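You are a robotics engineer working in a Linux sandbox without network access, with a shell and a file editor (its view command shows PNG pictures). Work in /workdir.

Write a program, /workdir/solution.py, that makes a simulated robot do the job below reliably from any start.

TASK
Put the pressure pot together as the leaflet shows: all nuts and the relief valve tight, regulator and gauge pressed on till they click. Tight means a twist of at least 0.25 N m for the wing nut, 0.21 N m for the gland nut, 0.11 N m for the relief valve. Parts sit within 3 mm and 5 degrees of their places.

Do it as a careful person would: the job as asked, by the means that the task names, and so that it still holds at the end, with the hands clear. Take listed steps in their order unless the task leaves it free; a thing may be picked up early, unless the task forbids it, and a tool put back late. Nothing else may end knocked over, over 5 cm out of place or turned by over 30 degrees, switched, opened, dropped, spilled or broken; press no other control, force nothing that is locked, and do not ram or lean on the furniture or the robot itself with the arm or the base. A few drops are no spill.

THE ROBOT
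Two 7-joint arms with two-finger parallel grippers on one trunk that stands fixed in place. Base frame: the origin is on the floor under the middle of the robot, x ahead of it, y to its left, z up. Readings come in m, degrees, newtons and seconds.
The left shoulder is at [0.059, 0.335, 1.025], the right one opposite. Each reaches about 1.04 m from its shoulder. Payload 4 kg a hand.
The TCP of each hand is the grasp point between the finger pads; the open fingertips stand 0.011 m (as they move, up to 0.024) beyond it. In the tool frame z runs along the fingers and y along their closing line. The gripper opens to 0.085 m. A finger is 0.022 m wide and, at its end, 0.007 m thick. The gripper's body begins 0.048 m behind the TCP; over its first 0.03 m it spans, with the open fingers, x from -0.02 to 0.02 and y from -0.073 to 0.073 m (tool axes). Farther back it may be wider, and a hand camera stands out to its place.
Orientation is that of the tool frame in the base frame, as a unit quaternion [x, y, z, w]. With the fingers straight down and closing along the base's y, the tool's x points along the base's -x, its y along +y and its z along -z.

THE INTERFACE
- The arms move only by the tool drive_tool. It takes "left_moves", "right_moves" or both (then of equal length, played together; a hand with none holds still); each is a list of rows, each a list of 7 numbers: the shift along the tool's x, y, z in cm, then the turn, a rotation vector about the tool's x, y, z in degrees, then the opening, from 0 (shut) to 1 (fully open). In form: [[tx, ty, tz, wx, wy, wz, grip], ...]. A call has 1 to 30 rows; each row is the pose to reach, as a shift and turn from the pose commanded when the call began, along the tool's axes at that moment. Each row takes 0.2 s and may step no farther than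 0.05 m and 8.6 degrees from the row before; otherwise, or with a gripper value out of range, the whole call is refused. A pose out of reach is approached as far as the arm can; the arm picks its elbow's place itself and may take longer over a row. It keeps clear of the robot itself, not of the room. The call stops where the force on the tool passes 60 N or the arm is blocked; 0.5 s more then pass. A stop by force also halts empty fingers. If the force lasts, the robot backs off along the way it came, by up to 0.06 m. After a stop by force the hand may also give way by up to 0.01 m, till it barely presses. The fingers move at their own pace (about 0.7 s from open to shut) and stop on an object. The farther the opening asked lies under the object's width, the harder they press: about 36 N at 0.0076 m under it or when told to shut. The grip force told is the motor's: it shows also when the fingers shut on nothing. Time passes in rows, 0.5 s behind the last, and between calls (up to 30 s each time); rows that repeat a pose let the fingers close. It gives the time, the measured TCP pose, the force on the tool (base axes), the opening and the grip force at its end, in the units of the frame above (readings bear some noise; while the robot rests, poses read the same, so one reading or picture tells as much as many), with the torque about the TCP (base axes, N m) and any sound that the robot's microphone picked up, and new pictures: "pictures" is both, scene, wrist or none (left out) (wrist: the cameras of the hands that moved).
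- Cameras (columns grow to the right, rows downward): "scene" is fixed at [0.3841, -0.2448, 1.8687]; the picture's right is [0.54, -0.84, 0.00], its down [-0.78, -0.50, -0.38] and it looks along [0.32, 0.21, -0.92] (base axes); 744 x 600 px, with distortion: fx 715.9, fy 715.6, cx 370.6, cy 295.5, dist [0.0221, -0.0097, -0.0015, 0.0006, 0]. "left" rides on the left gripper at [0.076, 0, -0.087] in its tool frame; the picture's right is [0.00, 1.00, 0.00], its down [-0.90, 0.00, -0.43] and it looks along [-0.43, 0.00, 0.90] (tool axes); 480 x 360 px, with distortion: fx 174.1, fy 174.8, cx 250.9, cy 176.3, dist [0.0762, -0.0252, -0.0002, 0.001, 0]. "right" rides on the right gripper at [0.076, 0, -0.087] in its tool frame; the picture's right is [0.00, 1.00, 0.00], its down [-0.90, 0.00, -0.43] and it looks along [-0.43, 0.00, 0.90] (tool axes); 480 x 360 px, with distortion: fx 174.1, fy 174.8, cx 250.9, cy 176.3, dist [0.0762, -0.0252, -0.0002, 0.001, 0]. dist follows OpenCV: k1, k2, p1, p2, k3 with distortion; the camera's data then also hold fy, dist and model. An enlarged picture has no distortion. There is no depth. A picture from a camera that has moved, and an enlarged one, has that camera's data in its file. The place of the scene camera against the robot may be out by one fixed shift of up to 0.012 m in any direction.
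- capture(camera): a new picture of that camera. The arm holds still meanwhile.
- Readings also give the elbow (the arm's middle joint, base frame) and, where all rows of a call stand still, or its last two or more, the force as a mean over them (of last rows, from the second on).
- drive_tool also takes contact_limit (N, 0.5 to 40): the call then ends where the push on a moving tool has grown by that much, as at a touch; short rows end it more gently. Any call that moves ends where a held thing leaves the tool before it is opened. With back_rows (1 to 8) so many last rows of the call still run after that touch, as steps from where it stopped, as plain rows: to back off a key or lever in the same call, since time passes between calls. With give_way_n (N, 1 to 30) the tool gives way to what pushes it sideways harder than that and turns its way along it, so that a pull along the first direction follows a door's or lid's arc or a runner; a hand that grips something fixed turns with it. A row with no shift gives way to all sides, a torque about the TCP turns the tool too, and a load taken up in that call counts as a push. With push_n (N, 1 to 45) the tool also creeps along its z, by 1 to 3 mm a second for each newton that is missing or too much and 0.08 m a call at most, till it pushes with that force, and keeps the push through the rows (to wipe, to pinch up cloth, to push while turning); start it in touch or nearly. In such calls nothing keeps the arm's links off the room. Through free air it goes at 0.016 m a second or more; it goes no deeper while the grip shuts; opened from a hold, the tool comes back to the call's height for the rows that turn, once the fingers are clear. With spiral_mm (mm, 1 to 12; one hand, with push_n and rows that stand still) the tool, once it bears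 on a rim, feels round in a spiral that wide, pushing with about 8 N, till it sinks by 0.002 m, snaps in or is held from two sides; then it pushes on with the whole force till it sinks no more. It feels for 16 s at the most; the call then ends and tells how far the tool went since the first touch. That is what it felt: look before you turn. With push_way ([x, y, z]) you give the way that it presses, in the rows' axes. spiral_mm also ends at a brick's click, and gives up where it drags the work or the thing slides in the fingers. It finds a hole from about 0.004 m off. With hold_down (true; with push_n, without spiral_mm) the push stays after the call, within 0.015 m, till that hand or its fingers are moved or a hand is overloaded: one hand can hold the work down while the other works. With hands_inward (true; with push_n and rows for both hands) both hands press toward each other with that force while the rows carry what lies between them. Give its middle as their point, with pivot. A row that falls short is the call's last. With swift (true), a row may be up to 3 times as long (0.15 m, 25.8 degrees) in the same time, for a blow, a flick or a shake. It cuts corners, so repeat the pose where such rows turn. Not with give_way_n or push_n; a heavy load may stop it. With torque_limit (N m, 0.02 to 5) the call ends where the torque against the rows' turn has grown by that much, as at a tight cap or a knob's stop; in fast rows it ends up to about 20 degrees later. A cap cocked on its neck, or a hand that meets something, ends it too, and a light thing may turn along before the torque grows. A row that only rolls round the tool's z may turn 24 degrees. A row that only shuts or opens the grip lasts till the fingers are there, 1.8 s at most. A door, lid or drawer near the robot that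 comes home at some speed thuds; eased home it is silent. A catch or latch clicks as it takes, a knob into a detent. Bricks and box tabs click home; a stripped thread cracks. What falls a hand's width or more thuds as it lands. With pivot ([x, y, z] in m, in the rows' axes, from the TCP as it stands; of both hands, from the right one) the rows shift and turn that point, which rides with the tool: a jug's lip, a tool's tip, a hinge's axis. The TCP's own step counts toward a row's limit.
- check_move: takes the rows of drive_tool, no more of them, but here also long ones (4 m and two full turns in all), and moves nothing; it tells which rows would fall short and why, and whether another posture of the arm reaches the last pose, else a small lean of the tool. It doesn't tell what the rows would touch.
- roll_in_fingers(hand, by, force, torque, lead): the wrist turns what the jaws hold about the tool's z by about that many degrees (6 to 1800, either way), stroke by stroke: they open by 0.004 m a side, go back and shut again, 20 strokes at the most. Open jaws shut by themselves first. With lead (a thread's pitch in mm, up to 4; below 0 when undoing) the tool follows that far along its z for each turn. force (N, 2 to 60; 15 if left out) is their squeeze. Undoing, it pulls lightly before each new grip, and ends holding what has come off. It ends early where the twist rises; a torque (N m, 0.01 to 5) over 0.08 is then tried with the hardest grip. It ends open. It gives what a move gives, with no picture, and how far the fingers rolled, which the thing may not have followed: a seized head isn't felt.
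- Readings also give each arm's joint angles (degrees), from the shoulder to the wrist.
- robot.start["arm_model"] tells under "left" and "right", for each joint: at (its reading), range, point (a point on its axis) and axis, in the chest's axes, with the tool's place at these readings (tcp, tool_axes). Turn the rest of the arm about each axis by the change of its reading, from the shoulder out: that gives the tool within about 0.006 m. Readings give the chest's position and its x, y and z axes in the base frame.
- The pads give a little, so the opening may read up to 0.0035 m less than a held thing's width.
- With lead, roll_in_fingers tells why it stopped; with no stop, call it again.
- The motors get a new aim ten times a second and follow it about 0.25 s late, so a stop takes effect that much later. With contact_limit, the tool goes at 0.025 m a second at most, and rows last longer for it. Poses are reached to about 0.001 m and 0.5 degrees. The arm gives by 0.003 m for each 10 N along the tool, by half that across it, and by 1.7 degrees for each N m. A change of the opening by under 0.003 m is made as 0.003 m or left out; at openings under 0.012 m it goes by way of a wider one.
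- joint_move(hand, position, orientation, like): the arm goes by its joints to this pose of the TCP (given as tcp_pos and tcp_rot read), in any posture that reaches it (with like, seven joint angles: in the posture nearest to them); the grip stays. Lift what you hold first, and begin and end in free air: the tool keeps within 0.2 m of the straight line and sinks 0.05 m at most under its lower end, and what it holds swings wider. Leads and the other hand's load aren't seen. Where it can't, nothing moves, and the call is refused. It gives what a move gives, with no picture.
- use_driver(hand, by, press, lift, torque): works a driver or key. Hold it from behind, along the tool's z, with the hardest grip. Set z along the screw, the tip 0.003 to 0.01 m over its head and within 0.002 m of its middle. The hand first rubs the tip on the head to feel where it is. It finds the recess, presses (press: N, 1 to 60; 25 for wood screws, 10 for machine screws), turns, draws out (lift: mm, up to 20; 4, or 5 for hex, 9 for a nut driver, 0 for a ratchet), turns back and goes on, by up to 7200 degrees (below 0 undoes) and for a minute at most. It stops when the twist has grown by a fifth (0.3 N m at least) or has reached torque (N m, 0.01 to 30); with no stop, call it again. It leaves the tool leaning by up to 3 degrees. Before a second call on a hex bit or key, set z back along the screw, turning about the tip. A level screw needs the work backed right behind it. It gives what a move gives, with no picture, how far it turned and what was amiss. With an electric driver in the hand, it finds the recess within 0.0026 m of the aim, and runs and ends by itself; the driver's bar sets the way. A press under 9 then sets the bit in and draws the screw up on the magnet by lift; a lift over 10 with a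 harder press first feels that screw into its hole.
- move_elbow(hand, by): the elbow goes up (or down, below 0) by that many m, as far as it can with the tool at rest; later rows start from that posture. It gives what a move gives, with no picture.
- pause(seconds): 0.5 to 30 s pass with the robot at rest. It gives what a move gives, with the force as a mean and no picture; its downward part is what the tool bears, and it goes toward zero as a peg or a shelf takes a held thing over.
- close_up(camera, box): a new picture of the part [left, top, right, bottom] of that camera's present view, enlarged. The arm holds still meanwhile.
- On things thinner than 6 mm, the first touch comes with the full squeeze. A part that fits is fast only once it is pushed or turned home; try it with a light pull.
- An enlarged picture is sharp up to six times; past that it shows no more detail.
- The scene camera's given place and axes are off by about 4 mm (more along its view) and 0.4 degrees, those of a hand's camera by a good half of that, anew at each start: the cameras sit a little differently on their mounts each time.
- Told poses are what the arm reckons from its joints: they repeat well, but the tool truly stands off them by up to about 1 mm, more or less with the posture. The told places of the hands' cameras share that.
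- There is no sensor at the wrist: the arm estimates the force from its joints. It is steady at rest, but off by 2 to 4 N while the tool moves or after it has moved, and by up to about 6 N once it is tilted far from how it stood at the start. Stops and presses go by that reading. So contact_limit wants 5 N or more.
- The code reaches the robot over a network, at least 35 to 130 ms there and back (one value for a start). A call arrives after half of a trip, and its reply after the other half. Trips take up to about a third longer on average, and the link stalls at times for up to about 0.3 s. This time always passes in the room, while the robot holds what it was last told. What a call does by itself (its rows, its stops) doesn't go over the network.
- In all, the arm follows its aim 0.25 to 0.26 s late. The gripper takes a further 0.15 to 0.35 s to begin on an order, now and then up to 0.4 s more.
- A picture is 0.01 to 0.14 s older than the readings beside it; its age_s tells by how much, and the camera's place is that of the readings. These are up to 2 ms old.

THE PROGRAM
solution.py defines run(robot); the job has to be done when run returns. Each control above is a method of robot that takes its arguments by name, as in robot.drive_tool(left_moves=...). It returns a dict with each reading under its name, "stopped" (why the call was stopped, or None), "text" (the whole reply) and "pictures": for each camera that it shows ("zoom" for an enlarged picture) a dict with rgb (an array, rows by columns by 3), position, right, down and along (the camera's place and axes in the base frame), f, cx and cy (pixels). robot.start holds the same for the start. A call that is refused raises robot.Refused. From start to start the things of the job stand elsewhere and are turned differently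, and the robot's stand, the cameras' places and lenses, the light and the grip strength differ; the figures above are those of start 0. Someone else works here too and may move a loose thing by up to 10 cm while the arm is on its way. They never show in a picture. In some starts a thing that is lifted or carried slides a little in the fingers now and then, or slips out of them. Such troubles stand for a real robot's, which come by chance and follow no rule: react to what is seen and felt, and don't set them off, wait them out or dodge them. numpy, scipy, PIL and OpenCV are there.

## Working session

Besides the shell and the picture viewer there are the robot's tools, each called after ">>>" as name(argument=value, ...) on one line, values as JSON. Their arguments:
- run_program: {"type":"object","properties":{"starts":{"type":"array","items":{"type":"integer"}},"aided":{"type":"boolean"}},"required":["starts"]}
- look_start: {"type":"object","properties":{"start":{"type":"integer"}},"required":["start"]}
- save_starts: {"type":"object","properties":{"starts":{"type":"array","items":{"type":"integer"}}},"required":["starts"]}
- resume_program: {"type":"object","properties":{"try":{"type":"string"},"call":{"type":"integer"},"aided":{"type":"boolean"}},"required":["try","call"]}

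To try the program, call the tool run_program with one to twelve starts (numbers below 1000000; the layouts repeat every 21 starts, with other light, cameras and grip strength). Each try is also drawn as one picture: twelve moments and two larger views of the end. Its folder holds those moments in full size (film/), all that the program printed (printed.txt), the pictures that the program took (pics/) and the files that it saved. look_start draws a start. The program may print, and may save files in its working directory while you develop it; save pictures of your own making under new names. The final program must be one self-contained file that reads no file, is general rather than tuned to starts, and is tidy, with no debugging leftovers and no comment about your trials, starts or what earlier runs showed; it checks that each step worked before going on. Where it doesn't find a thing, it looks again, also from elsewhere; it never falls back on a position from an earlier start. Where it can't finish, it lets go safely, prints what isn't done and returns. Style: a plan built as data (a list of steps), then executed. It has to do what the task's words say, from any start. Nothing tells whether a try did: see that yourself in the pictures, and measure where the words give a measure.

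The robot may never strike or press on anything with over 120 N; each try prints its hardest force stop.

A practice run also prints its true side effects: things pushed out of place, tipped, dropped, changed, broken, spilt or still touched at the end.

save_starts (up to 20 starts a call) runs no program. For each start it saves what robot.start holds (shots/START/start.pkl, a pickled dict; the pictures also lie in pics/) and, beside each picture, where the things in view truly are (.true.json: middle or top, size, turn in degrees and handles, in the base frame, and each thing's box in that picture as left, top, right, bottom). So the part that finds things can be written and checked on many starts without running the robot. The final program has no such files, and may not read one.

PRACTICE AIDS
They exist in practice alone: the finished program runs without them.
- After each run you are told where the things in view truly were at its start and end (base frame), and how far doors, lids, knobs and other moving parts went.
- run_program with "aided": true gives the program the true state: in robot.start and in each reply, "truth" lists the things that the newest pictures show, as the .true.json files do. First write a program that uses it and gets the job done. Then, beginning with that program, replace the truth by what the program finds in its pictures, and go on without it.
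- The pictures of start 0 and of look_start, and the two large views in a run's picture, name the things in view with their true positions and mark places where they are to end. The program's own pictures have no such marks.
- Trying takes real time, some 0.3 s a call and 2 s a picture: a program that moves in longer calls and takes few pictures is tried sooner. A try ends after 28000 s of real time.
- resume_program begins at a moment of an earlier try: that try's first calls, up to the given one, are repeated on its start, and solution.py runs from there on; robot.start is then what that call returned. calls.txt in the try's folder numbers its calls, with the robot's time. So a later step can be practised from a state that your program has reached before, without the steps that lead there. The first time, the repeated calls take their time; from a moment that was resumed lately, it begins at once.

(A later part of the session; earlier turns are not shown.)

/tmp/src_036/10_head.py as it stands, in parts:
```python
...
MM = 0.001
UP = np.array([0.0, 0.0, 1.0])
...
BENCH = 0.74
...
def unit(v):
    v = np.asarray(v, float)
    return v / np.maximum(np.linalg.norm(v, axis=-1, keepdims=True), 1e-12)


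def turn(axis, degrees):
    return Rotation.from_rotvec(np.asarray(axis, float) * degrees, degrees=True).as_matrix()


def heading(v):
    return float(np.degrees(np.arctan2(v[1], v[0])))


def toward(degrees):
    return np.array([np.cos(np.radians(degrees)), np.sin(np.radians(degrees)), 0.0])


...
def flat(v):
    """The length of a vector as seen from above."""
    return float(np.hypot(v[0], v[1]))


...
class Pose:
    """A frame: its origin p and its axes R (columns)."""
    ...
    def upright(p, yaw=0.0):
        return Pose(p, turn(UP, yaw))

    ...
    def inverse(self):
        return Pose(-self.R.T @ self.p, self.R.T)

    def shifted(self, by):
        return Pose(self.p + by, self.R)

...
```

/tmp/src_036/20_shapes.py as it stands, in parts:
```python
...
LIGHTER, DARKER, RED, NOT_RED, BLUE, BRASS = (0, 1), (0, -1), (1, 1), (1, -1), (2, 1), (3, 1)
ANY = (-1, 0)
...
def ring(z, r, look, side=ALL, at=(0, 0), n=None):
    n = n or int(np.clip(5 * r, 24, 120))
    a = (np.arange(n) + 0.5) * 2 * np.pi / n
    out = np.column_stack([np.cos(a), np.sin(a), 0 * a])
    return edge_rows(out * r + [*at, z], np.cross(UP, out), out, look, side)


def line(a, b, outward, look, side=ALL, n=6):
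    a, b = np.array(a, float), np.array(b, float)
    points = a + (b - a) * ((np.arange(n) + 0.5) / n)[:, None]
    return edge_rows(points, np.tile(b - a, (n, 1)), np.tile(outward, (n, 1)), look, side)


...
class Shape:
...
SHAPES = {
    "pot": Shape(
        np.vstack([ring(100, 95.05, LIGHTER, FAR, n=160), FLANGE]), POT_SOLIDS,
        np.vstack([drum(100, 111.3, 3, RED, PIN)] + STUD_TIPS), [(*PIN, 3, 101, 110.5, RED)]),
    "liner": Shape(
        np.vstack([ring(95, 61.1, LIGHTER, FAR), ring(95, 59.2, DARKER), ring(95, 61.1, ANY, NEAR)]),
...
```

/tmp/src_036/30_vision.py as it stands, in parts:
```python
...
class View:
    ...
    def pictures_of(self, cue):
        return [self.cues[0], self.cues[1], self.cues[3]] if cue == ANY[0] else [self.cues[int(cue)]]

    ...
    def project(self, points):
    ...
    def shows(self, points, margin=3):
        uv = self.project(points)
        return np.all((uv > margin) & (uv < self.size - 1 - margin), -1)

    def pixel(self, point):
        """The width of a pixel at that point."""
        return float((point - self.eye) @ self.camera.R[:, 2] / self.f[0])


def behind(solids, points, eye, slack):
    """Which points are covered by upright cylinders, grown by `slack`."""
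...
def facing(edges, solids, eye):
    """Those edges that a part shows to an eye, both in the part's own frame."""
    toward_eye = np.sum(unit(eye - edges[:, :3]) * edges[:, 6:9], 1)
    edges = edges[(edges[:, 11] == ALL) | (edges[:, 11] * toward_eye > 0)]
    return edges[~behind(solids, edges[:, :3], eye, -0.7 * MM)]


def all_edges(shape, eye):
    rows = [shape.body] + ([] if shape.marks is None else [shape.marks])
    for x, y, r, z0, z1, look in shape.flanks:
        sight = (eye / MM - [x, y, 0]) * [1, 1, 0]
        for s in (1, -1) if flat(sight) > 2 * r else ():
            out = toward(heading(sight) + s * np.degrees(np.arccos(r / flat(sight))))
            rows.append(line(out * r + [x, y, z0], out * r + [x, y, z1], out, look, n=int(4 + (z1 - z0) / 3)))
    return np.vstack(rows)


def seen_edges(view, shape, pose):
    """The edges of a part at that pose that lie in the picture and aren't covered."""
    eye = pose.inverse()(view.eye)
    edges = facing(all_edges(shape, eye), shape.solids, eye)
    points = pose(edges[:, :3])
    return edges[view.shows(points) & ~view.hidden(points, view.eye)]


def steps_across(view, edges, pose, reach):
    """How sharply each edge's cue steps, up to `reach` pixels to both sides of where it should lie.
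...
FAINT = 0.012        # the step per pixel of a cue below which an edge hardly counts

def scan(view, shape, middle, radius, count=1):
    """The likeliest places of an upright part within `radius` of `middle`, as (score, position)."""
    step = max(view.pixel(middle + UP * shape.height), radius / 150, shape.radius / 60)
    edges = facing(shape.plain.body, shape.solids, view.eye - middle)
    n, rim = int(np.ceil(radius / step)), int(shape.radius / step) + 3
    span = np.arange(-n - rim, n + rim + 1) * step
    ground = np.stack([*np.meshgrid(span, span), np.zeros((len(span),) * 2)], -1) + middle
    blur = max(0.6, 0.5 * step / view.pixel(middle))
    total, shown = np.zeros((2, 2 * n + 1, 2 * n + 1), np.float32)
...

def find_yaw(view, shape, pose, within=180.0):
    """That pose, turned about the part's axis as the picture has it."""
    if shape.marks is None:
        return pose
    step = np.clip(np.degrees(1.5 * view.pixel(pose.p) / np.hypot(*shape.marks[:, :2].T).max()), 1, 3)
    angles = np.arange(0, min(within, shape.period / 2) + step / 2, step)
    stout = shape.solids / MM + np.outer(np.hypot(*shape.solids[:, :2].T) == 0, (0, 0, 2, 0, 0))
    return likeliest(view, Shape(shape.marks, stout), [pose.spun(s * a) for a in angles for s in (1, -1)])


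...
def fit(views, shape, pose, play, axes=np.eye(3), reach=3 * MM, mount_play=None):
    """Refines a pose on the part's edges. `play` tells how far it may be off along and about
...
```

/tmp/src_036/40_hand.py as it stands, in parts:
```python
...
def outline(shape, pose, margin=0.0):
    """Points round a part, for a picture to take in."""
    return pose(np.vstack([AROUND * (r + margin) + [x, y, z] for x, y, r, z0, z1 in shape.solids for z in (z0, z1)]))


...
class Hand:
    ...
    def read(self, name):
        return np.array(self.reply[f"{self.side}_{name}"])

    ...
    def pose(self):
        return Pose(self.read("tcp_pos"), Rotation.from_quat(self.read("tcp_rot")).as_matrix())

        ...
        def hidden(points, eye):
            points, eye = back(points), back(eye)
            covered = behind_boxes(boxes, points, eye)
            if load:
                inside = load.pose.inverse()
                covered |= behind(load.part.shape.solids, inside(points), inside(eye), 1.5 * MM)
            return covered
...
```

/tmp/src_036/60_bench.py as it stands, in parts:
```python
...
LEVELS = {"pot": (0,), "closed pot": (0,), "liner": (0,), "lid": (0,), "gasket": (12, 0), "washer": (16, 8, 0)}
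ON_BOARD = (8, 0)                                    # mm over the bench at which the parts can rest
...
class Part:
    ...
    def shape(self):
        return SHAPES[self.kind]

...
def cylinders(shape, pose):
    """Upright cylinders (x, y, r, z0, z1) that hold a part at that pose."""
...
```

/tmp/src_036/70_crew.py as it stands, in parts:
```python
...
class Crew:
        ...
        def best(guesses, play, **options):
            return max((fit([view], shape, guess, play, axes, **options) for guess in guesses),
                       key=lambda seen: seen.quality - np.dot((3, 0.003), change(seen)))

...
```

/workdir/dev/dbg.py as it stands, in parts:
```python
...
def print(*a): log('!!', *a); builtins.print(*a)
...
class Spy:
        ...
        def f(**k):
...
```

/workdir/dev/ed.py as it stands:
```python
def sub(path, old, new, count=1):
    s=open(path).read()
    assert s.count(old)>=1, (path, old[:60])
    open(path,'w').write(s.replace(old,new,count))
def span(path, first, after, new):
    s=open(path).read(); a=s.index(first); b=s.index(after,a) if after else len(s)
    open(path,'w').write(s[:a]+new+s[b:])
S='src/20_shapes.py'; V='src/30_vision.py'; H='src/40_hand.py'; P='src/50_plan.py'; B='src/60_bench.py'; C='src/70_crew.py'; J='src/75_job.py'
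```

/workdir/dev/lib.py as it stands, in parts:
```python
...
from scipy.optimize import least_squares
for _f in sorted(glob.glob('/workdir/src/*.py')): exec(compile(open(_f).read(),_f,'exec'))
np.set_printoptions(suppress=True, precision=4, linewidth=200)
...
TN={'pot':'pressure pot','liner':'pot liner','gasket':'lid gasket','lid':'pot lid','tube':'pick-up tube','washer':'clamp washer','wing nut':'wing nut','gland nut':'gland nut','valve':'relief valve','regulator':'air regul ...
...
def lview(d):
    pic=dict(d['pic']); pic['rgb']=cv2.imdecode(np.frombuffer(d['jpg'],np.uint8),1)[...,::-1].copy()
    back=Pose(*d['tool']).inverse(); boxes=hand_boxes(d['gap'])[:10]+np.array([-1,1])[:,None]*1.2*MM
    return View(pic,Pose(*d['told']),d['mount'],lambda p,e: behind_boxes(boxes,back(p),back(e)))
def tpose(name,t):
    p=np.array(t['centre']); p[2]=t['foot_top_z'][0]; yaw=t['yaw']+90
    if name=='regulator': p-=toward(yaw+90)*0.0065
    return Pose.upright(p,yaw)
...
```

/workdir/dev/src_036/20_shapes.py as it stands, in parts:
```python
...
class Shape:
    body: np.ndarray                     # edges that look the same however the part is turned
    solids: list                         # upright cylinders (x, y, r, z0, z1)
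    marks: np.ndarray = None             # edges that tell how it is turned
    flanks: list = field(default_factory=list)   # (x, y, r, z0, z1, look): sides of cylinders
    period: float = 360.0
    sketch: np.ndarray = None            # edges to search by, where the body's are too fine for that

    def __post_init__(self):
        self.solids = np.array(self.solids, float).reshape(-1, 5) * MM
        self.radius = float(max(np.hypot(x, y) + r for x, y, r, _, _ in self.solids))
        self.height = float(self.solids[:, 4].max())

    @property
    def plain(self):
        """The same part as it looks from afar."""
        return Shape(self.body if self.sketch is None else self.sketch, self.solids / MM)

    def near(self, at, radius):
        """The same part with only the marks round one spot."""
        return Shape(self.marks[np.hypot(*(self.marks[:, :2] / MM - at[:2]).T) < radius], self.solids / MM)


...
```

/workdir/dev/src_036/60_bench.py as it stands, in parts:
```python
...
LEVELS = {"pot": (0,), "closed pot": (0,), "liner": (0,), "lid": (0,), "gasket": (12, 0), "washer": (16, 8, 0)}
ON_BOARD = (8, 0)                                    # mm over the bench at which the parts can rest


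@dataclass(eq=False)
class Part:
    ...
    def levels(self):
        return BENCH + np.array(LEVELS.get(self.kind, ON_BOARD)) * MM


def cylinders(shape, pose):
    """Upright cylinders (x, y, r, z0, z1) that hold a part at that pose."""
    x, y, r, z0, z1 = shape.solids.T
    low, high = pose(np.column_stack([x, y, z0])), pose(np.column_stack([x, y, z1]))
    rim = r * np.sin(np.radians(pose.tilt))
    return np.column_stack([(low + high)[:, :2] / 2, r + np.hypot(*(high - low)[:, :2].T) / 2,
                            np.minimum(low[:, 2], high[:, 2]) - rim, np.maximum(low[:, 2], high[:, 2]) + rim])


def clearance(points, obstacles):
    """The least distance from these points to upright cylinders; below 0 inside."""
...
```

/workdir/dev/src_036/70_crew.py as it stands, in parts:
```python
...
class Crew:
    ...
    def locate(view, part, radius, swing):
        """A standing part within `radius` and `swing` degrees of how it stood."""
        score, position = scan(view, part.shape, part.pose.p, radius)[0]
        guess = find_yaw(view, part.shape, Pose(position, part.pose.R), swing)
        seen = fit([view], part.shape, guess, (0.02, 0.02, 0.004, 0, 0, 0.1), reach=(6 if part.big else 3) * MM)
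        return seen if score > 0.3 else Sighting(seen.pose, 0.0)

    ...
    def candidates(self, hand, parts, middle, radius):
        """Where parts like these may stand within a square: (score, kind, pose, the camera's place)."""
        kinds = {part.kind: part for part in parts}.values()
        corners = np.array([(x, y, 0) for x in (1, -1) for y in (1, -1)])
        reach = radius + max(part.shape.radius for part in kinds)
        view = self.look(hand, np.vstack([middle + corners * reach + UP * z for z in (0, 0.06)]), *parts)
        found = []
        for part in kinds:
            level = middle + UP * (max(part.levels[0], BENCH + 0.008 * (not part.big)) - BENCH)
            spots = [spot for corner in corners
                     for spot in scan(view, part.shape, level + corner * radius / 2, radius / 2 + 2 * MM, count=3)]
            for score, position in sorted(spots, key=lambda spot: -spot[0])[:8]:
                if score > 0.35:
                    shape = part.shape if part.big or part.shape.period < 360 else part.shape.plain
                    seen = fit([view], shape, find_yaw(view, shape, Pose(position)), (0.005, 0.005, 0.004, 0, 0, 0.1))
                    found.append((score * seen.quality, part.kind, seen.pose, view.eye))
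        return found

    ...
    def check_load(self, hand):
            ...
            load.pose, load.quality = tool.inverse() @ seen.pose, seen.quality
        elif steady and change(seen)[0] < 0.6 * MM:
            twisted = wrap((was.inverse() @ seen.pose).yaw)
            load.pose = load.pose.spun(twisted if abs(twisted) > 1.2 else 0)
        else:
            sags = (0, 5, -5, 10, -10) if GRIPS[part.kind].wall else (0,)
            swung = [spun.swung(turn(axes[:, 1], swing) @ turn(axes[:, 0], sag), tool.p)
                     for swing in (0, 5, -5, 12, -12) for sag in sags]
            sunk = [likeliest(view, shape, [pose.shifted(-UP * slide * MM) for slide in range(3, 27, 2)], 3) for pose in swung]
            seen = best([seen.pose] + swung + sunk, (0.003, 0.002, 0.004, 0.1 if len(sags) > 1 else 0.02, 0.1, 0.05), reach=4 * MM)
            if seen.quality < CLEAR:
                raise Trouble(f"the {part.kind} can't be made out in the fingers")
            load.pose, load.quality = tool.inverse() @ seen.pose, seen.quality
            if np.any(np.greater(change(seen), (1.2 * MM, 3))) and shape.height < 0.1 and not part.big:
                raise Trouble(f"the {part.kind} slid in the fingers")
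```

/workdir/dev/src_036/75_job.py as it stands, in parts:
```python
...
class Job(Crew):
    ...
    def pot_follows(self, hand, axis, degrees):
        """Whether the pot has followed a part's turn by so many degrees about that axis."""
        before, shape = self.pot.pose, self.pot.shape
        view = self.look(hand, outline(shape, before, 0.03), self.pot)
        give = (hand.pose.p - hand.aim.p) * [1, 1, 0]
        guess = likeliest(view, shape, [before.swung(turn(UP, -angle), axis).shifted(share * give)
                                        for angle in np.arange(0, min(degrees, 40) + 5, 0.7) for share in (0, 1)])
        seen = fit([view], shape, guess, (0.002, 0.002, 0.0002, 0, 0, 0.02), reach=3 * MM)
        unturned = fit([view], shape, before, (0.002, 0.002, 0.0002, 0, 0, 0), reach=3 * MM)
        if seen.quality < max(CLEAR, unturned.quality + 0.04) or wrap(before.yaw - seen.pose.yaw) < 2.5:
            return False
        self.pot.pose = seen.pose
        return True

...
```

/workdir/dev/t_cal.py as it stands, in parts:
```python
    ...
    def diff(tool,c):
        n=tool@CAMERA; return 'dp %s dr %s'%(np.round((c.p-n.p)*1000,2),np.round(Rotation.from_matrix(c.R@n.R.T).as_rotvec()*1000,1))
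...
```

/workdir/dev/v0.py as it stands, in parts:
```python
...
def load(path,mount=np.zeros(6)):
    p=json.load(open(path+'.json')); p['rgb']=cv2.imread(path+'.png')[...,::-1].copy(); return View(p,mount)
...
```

```bash
cd /workdir; cat > /tmp/e1.py <<'E'
exec(open('dev/ed.py').read())
sub(S,'''    sketch: np.ndarray = None            # edges to search by, where the body's are too fine for that
''','''    sketch: np.ndarray = None            # edges to search by, where the body's are too fine for that
    profiles: tuple = ()                 # (look, corners (r, z) from the bottom up) of turned bodies, for any side
''')
sub(S,"return Shape(self.body if self.sketch is None else self.sketch, self.solids / MM)","return Shape(self.body if self.sketch is None else self.sketch, self.solids / MM, profiles=self.profiles)")
s=open(S).read().rstrip('\n')+'''


def fallen(kind, face, *profiles):
    return Shape(face, SHAPES[kind].solids / MM, profiles=profiles)


FALLEN = SHAPES | {                      # the parts as they look when they lean or lie
    "liner": fallen("liner", ring(95, 59.2, DARKER), (ANY, (61.1, 0), (61.1, 95))),
    "tube": fallen("tube", ring(152, 2.93, DARKER), (ANY, (5, 0), (5, 122)), (ANY, (8.8, 122), (8.8, 126.3)),
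                   (ANY, (6, 126.3), (6, 150.5), (4.5, 152))),
    "gland nut": fallen("gland nut", ring(15.3, 7.15, DARKER), (BRASS, (15.4, 0.3), (15.4, 15.3))),
    "valve": fallen("valve", ring(0, 5, DARKER), (BRASS, (10.1, 0), (10.1, 22), (6, 27)),
                    (RED, (6, 26.5), (7.5, 28), (7.5, 34), (5, 36))),
    "regulator": fallen("regulator", ring(0, 6, DARKER), (BRASS, (11, 0), (11, 16)),
                        (DARKER, (11, 16), (15, 18.8), (15, 37)), (BLUE, (14.3, 39), (13.5, 56), (11.3, 58))),
    "gauge": fallen("gauge", ring(37.3, 17.97, LIGHTER), (BRASS, (11, 0), (11, 17)),
                    (DARKER, (17, 17), (20.5, 20), (20.5, 36), (19, 37.3))),
}

'''
open(S,'w').write(s)
sub(V,'''def all_edges(shape, eye):
    rows = [shape.body] + ([] if shape.marks is None else [shape.marks])
''','''def contour(eye, look, *profile):
    """The outline of a turned body: where its surface turns away from that eye."""
    corners = np.array([(0, profile[0][1]), *profile, (0, profile[-1][1])], float)
    normals, sight = unit(np.diff(corners, axis=0)[:, ::-1] * [1, -1]), eye / MM
    for (r, z), pair in zip(corners[1:-1], zip(normals, normals[1:])):
        rim = ring(z, r, look)
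        below, above = (rim[:, 6:9] * out + UP * up for out, up in pair)
        rim[:, 6:9] = unit(below + above)
        yield rim[np.sum(below * (eye - rim[:, :3]), 1) * np.sum(above * (eye - rim[:, :3]), 1) < 0]
    for (r0, z0), (r1, z1), (out, up) in zip(corners[1:-2], corners[2:-1], normals[1:-1]):
        cosine = (r0 - up / out * (sight[2] - z0)) / max(flat(sight), 1)
        for s in (1, -1) if abs(cosine) < 0.9 else ():
            side = toward(heading(sight) + s * np.degrees(np.arccos(cosine)))
            yield line(side * r0 + UP * z0, side * r1 + UP * z1, side * out + UP * up, look, n=int(np.sqrt(10 * (z1 - z0))))


def all_edges(shape, eye):
    rows = [shape.body] + ([] if shape.marks is None else [shape.marks])
    rows += [edges for profile in shape.profiles for edges in contour(eye, *profile)]
''')
span(V,'def scan(view','def find_yaw','''def stencil(view, shape, pose, step):
    """A part's edges, cast from the eye onto levels of a grid round its middle: rows of
    (level, cue, column, row, the outward direction's x and y, sign)."""
    eye = pose.inverse()(view.eye)
    edges = facing(all_edges(shape.plain, eye), shape.solids, eye)
    points = pose(edges[:, :3])
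    rays = (points - view.eye) / (points - view.eye)[:, 2:]
    levels = np.rint(points[:, 2] / (2 * step))
    cells = (points + rays * (levels * 2 * step - points[:, 2])[:, None] - pose(UP * shape.height / 2)) / step
    along, outward = (way - rays * way[:, 2:] for way in (edges[:, 3:6] @ pose.R.T, edges[:, 6:9] @ pose.R.T))
    normals = unit(np.cross(along, UP))
    normals *= np.sign(np.sum(normals * outward, 1))[:, None]
    return np.column_stack([levels, edges[:, 9], np.rint(cells[:, :2]), normals[:, :2], edges[:, 10]])


def scan(view, shape, poses, radius, count=1):
    """The likeliest of these poses, each shifted sideways by up to `radius`, as (score, pose).
    In all of them the part's middle is over the same spot."""
    middle = poses[0](UP * shape.height / 2)
    step = max(view.pixel(poses[0](UP * shape.height)), radius / 150, shape.radius / 60)
    stencils = [stencil(view, shape, pose, step) for pose in poses]
    n, rim = int(np.ceil(radius / step)), int(np.abs(np.vstack(stencils)[:, 2:4]).max(initial=0))
    span = np.arange(-n - rim, n + rim + 1) * step
    ground = np.stack([*np.meshgrid(span, span), np.zeros((len(span),) * 2)], -1) + middle * [1, 1, 0]
    blur = max(0.6, 0.5 * step / view.pixel(poses[0].p))

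    @lru_cache(maxsize=None)
    def slopes(level, cue):
        """Where a level shows, and how the cue falls off there (for any cue: as doubled angles)."""
        points = ground + UP * level * 2 * step
        uv, coarse = view.project(points).astype(np.float32), points[::4, ::4]
        covered = view.hidden(coarse.reshape(-1, 3), view.eye).reshape(coarse.shape[:2])
        valid = view.shows(points) & ~np.kron(covered, np.ones((4, 4), bool))[:len(span), :len(span)]
        plans = [cv2.remap(cv2.GaussianBlur(picture, (0, 0), blur), uv[..., 0], uv[..., 1], cv2.INTER_LINEAR,
                           borderMode=cv2.BORDER_REPLICATE) for picture in view.pictures_of(cue)]
        gx, gy = (np.array([cv2.Sobel(plan, -1, *way) / -8 for plan in plans]) for way in ((1, 0), (0, 1)))
        weight = valid / (np.sum(gx * gx + gy * gy, 0) + FAINT ** 2)
        if cue == ANY[0]:
            return valid, np.sum(gx * gx - gy * gy, 0) * weight, np.sum(2 * gx * gy, 0) * weight
        return valid, gx[0] * np.sqrt(weight), gy[0] * np.sqrt(weight)

    score, which = np.full((2 * n + 1,) * 2, -1, np.float32), np.zeros((2 * n + 1,) * 2, int)
    for index, edges in enumerate(stencils):
        total, shown = np.zeros((2, *score.shape), np.float32)
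        for level, cue, col, row, nx, ny, sign in edges.tolist():
            col, row = int(col) + rim, int(row) + rim
            valid, a, b = (plan[row:row + 2 * n + 1, col:col + 2 * n + 1] for plan in slopes(level, cue))
            if sign:
                match = a * nx + b * ny
                total += match * np.abs(match) * sign
            else:
                total += a * (nx * nx - ny * ny) + b * (2 * nx * ny)
            shown += valid
        total /= np.maximum(shown, 0.45 * max(len(edges), 1))
        which[total > score], score = index, np.maximum(score, total)
    found = []
    for _ in range(count):
        row, col = np.unravel_index(np.argmax(score), score.shape)
        found.append((float(score[row, col]), poses[which[row, col]].shifted(np.array([col - n, row - n, 0]) * step)))
        cv2.circle(score, (int(col), int(row)), int(shape.radius / step), -1, -1)
    return found


def likeliest(views, shape, poses, slack=1.5):
    """The one of these poses that the pictures bear out best. Edges that it hides count as open."""
    def support(view, pose):
        edges = seen_edges(view, shape, pose)
        if not len(edges):
            return 0.0
        _, _, offsets, step = steps_across(view, edges, pose, slack)
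        step = np.maximum((step * np.exp(-0.25 * (offsets / slack) ** 2)).max(1), 0)
        return np.sum(step / (step + 3 * FAINT) - 0.25)
    return max(poses, key=lambda pose: sum(support(view, pose) for view in views))


''')
sub(V,"return likeliest(view, Shape(shape.marks, stout)","return likeliest([view], Shape(shape.marks, stout)")
sub(C,"sunk = [likeliest(view, shape,","sunk = [likeliest([view], shape,")
sub(J,"guess = likeliest(view, shape, [before","guess = likeliest([view], shape, [before")
sub(C,'''        score, position = scan(view, part.shape, part.pose.p, radius)[0]
        guess = find_yaw(view, part.shape, Pose(position, part.pose.R), swing)
''','''        score, pose = scan(view, part.shape, [part.pose], radius)[0]
        guess = find_yaw(view, part.shape, pose, swing)
''')
sub(C,"scan(view, part.shape, level + corner * radius / 2, radius","scan(view, part.shape, [Pose(level + corner * radius / 2)], radius")
sub(C,"for score, position in sorted(spots","for score, pose in sorted(spots")
sub(C,"find_yaw(view, shape, Pose(position))","find_yaw(view, shape, pose)")
E
python3 /tmp/e1.py; cat dev/surv.py; ls runs | grep -E '^03[25]' | tr '\n' ' '
```

```text
"""offline: re-run the first survey of runs on their stored pictures"""
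exec(open('/workdir/dev/lib.py').read())
import os,re
from multiprocessing import Pool
def one(run):
    n=int(run.split('start')[-1]); L=layout(n)
    pics=[f[:-4] for f in sorted(glob.glob(run+'/pics/*zoom.png'))][:10]
    class C(Crew):
        def __init__(s):
            s.bench=Bench(); s.pot=s.bench.pot; s.doubts=[]; s.k=0
        def look(s,hand,points,*sub):
            p=loadpic(pics[s.k]); s.k+=1; cam=place_of_camera(p); back=(cam@CAMERA.inverse()).inverse()
            boxes=hand_boxes(FULL)[:10]+np.array([-1,1])[:,None]*1.2*MM
            return View(p,cam,np.zeros(6),lambda a,e: behind_boxes(boxes,back(a),back(e)))
        def raise_camera(s,*a): pass
    class Hd:
        load=None
        def __init__(s,side): s.side=side
    c=C(); c.hands={k:Hd(k) for k in SHOULDERS}; parts=[c.pot]+c.bench.parts; t=time.time()
    found=c.survey(parts,0.55,0.24); c.assign(found); out=[]
    for kind in dict.fromkeys(p.kind for p in parts):
        T=L[kind]; f=[x for x in found if x[1]==kind]
        true=min(max([x[0] for x in f if flat(x[2].p-q.p)<0.016]+[0]) for q in T)
        false=max([x[0] for x in f if all(flat(x[2].p-q.p)>0.016 for q in T)]+[0])
        ok=all(p.pose is not None and min(flat(p.pose.p-q.p) for q in T)<0.016 for p in parts if p.kind==kind)
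        out.append('%s %2.0f/%2.0f%s'%(kind[:4],true*100,false*100,' ' if ok else '!'))
    return '%6d %s %.0fs'%(n,' '.join(out),time.time()-t)
if __name__=='__main__':
    runs=[r for a in sys.argv[1:] for r in sorted(glob.glob('/workdir/runs/%s*'%a))]
    with Pool(2) as p: print('\n'.join(p.map(one,runs)))
032_start120 032_start121 032_start122 032_start123 032_start124 032_start125 032_start126 032_start127 032_start128 032_start129 032_start130 032_start131 035_start134 035_start135 035_start136 035_start137 035_start138 035_start139 035_start140 035_start141 035_start142 035_start143 035_start144 035_start145 
```

```bash
cd /workdir; export OMP_NUM_THREADS=1 OPENBLAS_NUM_THREADS=1; time python3 dev/surv.py 035_start13 032_start128 2>&1 | tail -8; sed "s#/workdir/src/#/tmp/src_036/#" dev/lib.py > /tmp/lib_old.py; sed "s#/workdir/dev/lib.py#/tmp/lib_old.py#" dev/surv.py > /tmp/surv_old.py; python3 /tmp/surv_old.py 035_start13 032_start128
```

```text
   134 pot 77/ 0  line 78/26  gask 92/ 0  lid 89/10  wash 75/66  wing 88/64  tube 68/39  glan 73/ 0  valv 59/25  gaug 91/ 0  regu 85/21  25s
   135 pot 67/ 0  line 59/26  gask 90/ 0  lid 79/ 8  wash 77/51  wing 80/60  tube 56/27  glan 82/ 0  valv 46/21  gaug 57/ 0  regu 84/15  28s
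   136 pot 75/ 0  line 73/27  gask 91/ 0  lid 80/ 0  wash 78/44  wing 88/58  tube 60/32  glan 81/ 0  valv 65/24  gaug 68/ 0  regu 81/15  23s
   137 pot 83/ 0  line 69/25  gask 89/ 0  lid 91/20  wash 76/60  wing 83/64  tube 62/28  glan 83/22  valv 87/28  gaug 87/30  regu 90/17  30s
   138 pot 82/ 0  line 56/27  gask 91/ 0  lid 91/10  wash 77/57  wing 84/65  tube 67/39  glan 86/ 0  valv 76/20  gaug 94/31  regu 92/30  25s
   139 pot 72/ 0  line 72/23  gask 91/ 0  lid 86/ 7  wash 76/61  wing 83/65  tube 65/37  glan 81/ 0  valv 79/21  gaug 83/ 0  regu 83/18  27s
   128 pot 61/ 0  line 63/19  gask 84/ 0  lid 88/10  wash 78/55  wing 73/64  tube 56/34  glan 85/19  valv 78/35  gaug 92/22  regu 91/23  26s
   134 pot 77/ 0  line 78/27  gask 92/ 0  lid 87/10  wash 76/66  wing 89/64  tube 69/40  glan 73/ 0  valv 58/24  gaug 91/ 0  regu 85/20  28s
   135 pot 67/ 0  line 59/27  gask 90/ 0  lid 79/ 8  wash 77/51  wing 80/60  tube 57/26  glan 82/ 0  valv 46/21  gaug 59/ 0  regu 84/15  28s
   136 pot 73/ 0  line 76/27  gask 91/ 0  lid 80/ 0  wash 78/44  wing 86/58  tube 59/31  glan 81/ 0  valv 65/25  gaug 71/ 0  regu 80/15  27s
   137 pot 85/ 0  line 69/25  gask 89/ 0  lid 91/20  wash 76/60  wing 83/65  tube 62/28  glan 83/22  valv 87/27  gaug 87/30  regu 90/17  30s
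   138 pot 81/ 0  line 56/27  gask 91/ 0  lid 91/10  wash 77/57  wing 86/65  tube 66/39  glan 86/ 0  valv 82/20  gaug 94/31  regu 92/29  30s
   139 pot 71/ 0  line 69/23  gask 91/ 0  lid 86/ 7  wash 76/60  wing 83/65  tube 65/37  glan 81/ 0  valv 79/21  gaug 82/13  regu 83/18  26s
   128 pot 58/ 0  line 63/19  gask 83/ 0  lid 87/10  wash 78/55  wing 73/63  tube 57/32  glan 85/13  valv 81/35  gaug 92/21  regu 91/24  30s
real	1m39.958s
user	2m49.553s
sys	0m11.884s
```

```bash
cd /workdir; cat > /tmp/e2.py <<'E'
exec(open('dev/ed.py').read())
sub(B,'''ON_BOARD = (8, 0)                                    # mm over the bench at which the parts can rest
''','''ON_BOARD = (8, 0)                                    # mm over the bench at which the parts can rest
TILTS = {"liner": (90,), "gasket": (7, 15, 25), "lid": (7, 15, 25), "washer": (20, 40), "wing nut": (25,), "tube": (60, 88)}
ANY_TILT = (22, 45, 68, 90)                          # degrees at which they can lean or lie
''')
sub(B,'''        return BENCH + np.array(LEVELS.get(self.kind, ON_BOARD)) * MM

''','''        return BENCH + np.array(LEVELS.get(self.kind, ON_BOARD)) * MM

    def fallen_over(self, spot):
        """The poses in which it may lean or lie over a spot."""
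        shape, poses = self.shape, []
        for tilt in TILTS.get(self.kind, ANY_TILT):
            tilted = Pose(R=turn((0, 1, 0), tilt))
            tilted.p = -np.array([*tilted(UP * shape.height / 2)[:2], outline(shape, tilted)[:, 2].min()])
            sweep = 2 * np.pi * np.hypot(shape.radius, shape.height / 2) * np.sin(np.radians(tilt))
            poses += [Pose.upright(spot, yaw) @ tilted for yaw in np.arange(0, 360, 360 / (8 + sweep // (4 * MM)))]
        return poses

''')
E
python3 /tmp/e2.py
cat > /tmp/w.py <<'E'
exec(open('/workdir/dev/lib.py').read())
from multiprocessing import Pool
C=pickle.load(open('/workdir/dev/cases.pkl','rb'))
def world(d,c):
    S=[np.zeros((0,5))]; T=d['truth']; pot=Pose(*d['pot']) if d.get('pot') else None
    for k,n in TN.items():
        if k in SHAPES and k not in('pot','lid','gasket','liner'):
            S+=[cylinders(SHAPES[k],tpose(k,t)) for t in T.get(n,[]) if t['tilt']<10 and flat(np.array(t['centre'])-c['t']['centre'])>0.002]
    t=T.get('pressure pot'); pot=tpose('pot',t[0]) if t else pot
    if pot: S.append(cylinders(SHAPES['closed pot'],pot))
    S=np.vstack(S); v=lview(d); fingers=v.hidden; v.hidden=lambda p,e: fingers(p,e)|behind(S,p+2.5*MM*unit(e-p),e,0.5*MM)
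    return v,S,pot
def one(i):
    c=C[i]; d=c['wide'][0]; v,S,pot=world(d,c); part=Part(c['kind']); tc=np.array(c['t']['centre']); t0=time.time()
    if tc[2]<0.7: return '%d floor'%i
    mid=np.array([*tc[:2],BENCH])+[0.03,-0.02,0]; found=[]
    corners=np.array([(x,y,0) for x in (1,-1) for y in (1,-1)])
    for m,r in [(mid+UP*0.003,0.125)]+([(pot.p+UP*0.11,0.09)] if pot else []):
        for k in corners:
            spot=m+k*r/2
            for shape,poses in ((part.shape,[Pose(spot)]),(FALLEN[part.kind],part.fallen_over(spot))):
                for sc,p in scan(v,shape,poses,r/2+0.002,count=2):
                    if sc>0.25:
                        up=p.tilt<1; sh=shape if not up or shape.period<360 else shape.plain
                        s=fit([v],sh,find_yaw(v,sh,p),(0.005,0.005,0.004,0.1*(not up),0.1*(not up),0.1))
                        top=s.pose(UP*shape.height/2); e=v.eye; beyond=e+(top-e)*(e[2]-m[2]-0.004)/(e[2]-top[2])
                        if not behind(S,beyond[None],e,3*MM)[0]: found.append((sc*s.quality,sc,s.pose,top))
    found.sort(key=lambda f:-f[0])
    near=lambda f: flat(f[3]-tc)<0.012+0.02*(part.kind=='tube')
    T=[f for f in found if near(f)]; F=[f for f in found if not near(f)]
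    s=lambda f:'%.2f(%.2f) t%2.0f z%3.0f'%(f[0],f[1],f[2].tilt,(f[3][2]-BENCH)*1000)
    return '%2d %-9s t%2d z%3.0f | true %s | false %s %.0fs'%(i,c['kind'],c['t']['tilt'],(tc[2]-BENCH)*1000,s(T[0]) if T else '-',s(F[0])+' (%.0f %.0f)'%tuple(F[0][3][:2]*1000) if F else '-',time.time()-t0)
if __name__=='__main__':
    with Pool(2) as p: print('\n'.join(p.map(one,[int(a) for a in sys.argv[1:]] or range(len(C)),chunksize=1)))
E
export OMP_NUM_THREADS=1 OPENBLAS_NUM_THREADS=1; time python3 /tmp/w.py
```

```text
Still running in the background as job /tmp/bash_jobs.1000/c4506ce41245 (pid 10332).
```

```bash
cat /tmp/bash_jobs.1000/c4506ce41245/stdout /tmp/bash_jobs.1000/c4506ce41245/stderr
```

```text
 0 washer    t 0 z112 | true 0.92(0.95) t 0 z110 | false 0.17(0.37) t 0 z  5 (559 123) 2s
 1 washer    t 0 z  2 | true 0.75(0.84) t 0 z  8 | false 0.23(0.32) t 0 z111 (574 -94) 4s
 2 washer    t 0 z  2 | true 0.66(0.79) t 0 z  7 | false 0.15(0.34) t 0 z  5 (779 -502) 4s
 3 wing nut  t 0 z 10 | true 0.88(0.98) t 0 z 12 | false 0.19(0.43) t27 z 14 (784 -461) 5s
 4 washer    t 1 z115 | true 0.91(0.95) t 0 z111 | false 0.13(0.35) t43 z118 (501 62) 2s
 5 washer    t 0 z  2 | true 0.72(0.83) t 0 z  5 | false 0.16(0.35) t 0 z  5 (778 -503) 4s
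 6 washer    t 0 z  6 | true 0.66(0.76) t 0 z  4 | false 0.16(0.35) t 0 z  5 (779 -503) 4s
 7 wing nut  t 0 z 10 | true 0.91(0.97) t 0 z 12 | false 0.19(0.38) t29 z 15 (816 -332) 4s
 8 wing nut  t27 z123 | true - | false 0.22(0.34) t24 z 16 (488 -75) 5s
 9 wing nut  t 0 z 18 | true - | false 0.22(0.38) t27 z 15 (815 -396) 5s
10 tube      t88 z  7 | true 0.34(0.48) t61 z 46 | false 0.25(0.42) t89 z  9 (631 81) 184s
11 gland nut t 0 z  8 | true 0.78(0.90) t 0 z 11 | false 0.13(0.34) t69 z127 (630 79) 22s
12 valve     t 1 z131 | true 0.43(0.73) t 0 z128 | false 0.11(0.42) t 0 z127 (487 -16) 17s
13 gauge     t63 z 26 | true 0.52(0.61) t59 z 20 | false 0.22(0.42) t16 z 25 (515 104) 30s
14 regulator t90 z 12 | true 0.61(0.75) t81 z 15 | false 0.24(0.50) t 0 z 31 (623 220) 105s
15 washer    t 0 z  2 | true 0.74(0.85) t20 z  8 | false 0.17(0.37) t 0 z  5 (781 -504) 5s
16 washer    t 0 z  2 | true 0.76(0.86) t 0 z  4 | false 0.17(0.49) t41 z 11 (738 -440) 4s
17 washer    t 0 z112 | true 0.94(0.96) t 0 z112 | false 0.11(0.32) t 0 z  5 (679 -171) 2s
18 wing nut  t 0 z 10 | true 0.92(0.99) t 0 z 12 | false 0.30(0.49) t24 z122 (627 -106) 5s
19 wing nut  t 0 z 10 | true 0.94(0.98) t 0 z 13 | false 0.32(0.59) t26 z 15 (697 -349) 5s
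20 wing nut  t90 z  8 | true - | false 0.27(0.42) t23 z123 (624 -109) 6s
21 tube      t88 z  7 | true 0.36(0.51) t93 z  4 | false 0.29(0.40) t88 z118 (547 -19) 206s
22 gland nut t 0 z  8 | true 0.64(0.80) t 0 z 16 | false 0.16(0.38) t88 z 19 (572 138) 23s
23 valve     t90 z 10 | true 0.71(0.91) t74 z 13 | false 0.15(0.41) t 0 z 20 (679 215) 32s
24 gauge     t90 z131 | true 0.37(0.55) t83 z125 | false 0.14(0.32) t23 z131 (483 40) 32s
25 floor
26 washer    t 0 z112 | true 0.95(0.98) t 0 z109 | false 0.13(0.38) t40 z118 (532 71) 2s
27 washer    t 0 z  2 | true 0.64(0.74) t 0 z  7 | false 0.14(0.31) t 0 z  5 (785 -325) 4s
28 washer    t 0 z  2 | true 0.67(0.78) t 0 z  7 | false 0.15(0.35) t 0 z  5 (783 -324) 4s
29 wing nut  t 0 z 10 | true 0.85(0.98) t 0 z 12 | false 0.33(0.61) t24 z 17 (698 -271) 4s
30 wing nut  t 0 z 10 | true 0.83(0.97) t 0 z 12 | false 0.15(0.31) t29 z122 (628 -109) 5s
31 wing nut  t 4 z 11 | true 0.83(0.96) t26 z 15 | false 0.20(0.43) t24 z 16 (776 -359) 5s
32 tube      t88 z  7 | true 0.28(0.39) t90 z  7 | false 0.24(0.37) t87 z119 (590 -40) 193s
33 gland nut t 0 z  8 | true 0.79(0.93) t 0 z 11 | false 0.06(0.27) t93 z 18 (703 92) 21s
34 valve     t 0 z 18 | true 0.55(0.76) t 0 z 20 | false - 35s
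35 gauge     t 0 z 18 | true 0.86(0.89) t 0 z 22 | false 0.08(0.30) t44 z 22 (724 346) 63s
36 regulator t90 z 12 | true 0.64(0.85) t97 z 13 | false 0.20(0.49) t 0 z 33 (617 388) 118s
37 washer    t 0 z  2 | true 0.76(0.83) t 0 z  7 | false 0.15(0.45) t40 z 12 (752 -364) 4s
38 washer    t 0 z112 | true 0.96(0.98) t 0 z111 | false - 2s
39 washer    t 0 z112 | true 0.92(0.96) t 0 z110 | false 0.09(0.27) t 0 z  5 (786 32) 2s
40 wing nut  t 0 z120 | true 0.58(0.69) t 0 z120 | false 0.19(0.35) t25 z 15 (720 -210) 4s
41 wing nut  t 0 z 18 | true 0.86(0.97) t 0 z 13 | false 0.39(0.65) t25 z 15 (554 -252) 4s
42 tube      t 0 z 76 | true 0.70(0.81) t 0 z 76 | false 0.25(0.37) t87 z119 (591 -43) 195s
43 gland nut t18 z122 | true 0.69(0.78) t16 z121 | false 0.13(0.29) t99 z 18 (533 -150) 10s
44 valve     t90 z120 | true 0.50(0.66) t91 z116 | false 0.25(0.53) t65 z124 (497 -24) 17s
45 gauge     t 0 z132 | true - | false 0.12(0.38) t85 z133 (480 -23) 28s
46 regulator t90 z 12 | true 0.75(0.87) t92 z 14 | false 0.25(0.46) t27 z140 (485 58) 46s
47 washer    t 0 z  2 | true 0.71(0.83) t20 z  8 | false 0.10(0.26) t 0 z  5 (731 -207) 3s
48 washer    t12 z  4 | true 0.68(0.84) t 0 z  3 | false 0.10(0.26) t 0 z  5 (731 -207) 3s
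49 washer    t 0 z  6 | true - | false 0.63(0.77) t 0 z  3 (691 -181) 3s
50 wing nut  t 0 z 10 | true 0.94(0.98) t 0 z 12 | false 0.25(0.40) t28 z 15 (781 -419) 5s
51 wing nut  t 0 z120 | true 0.59(0.74) t17 z122 | false 0.53(0.78) t27 z122 (633 -110) 5s
52 wing nut  t 0 z120 | true - | false 0.23(0.41) t27 z 14 (542 -184) 5s
53 tube      t88 z  7 | true 0.19(0.36) t60 z 44 | false 0.22(0.35) t87 z119 (591 -42) 225s
54 gland nut t 0 z  8 | true 0.75(0.93) t 0 z 12 | false 0.09(0.31) t73 z127 (632 69) 20s
55 valve     t90 z 10 | true 0.72(0.91) t69 z 13 | false - 31s
56 gauge     t 0 z 18 | true 0.77(0.81) t 0 z 24 | false 0.10(0.30) t39 z 24 (702 366) 71s

real	16m19.419s
user	27m50.773s
sys	2m23.124s
```

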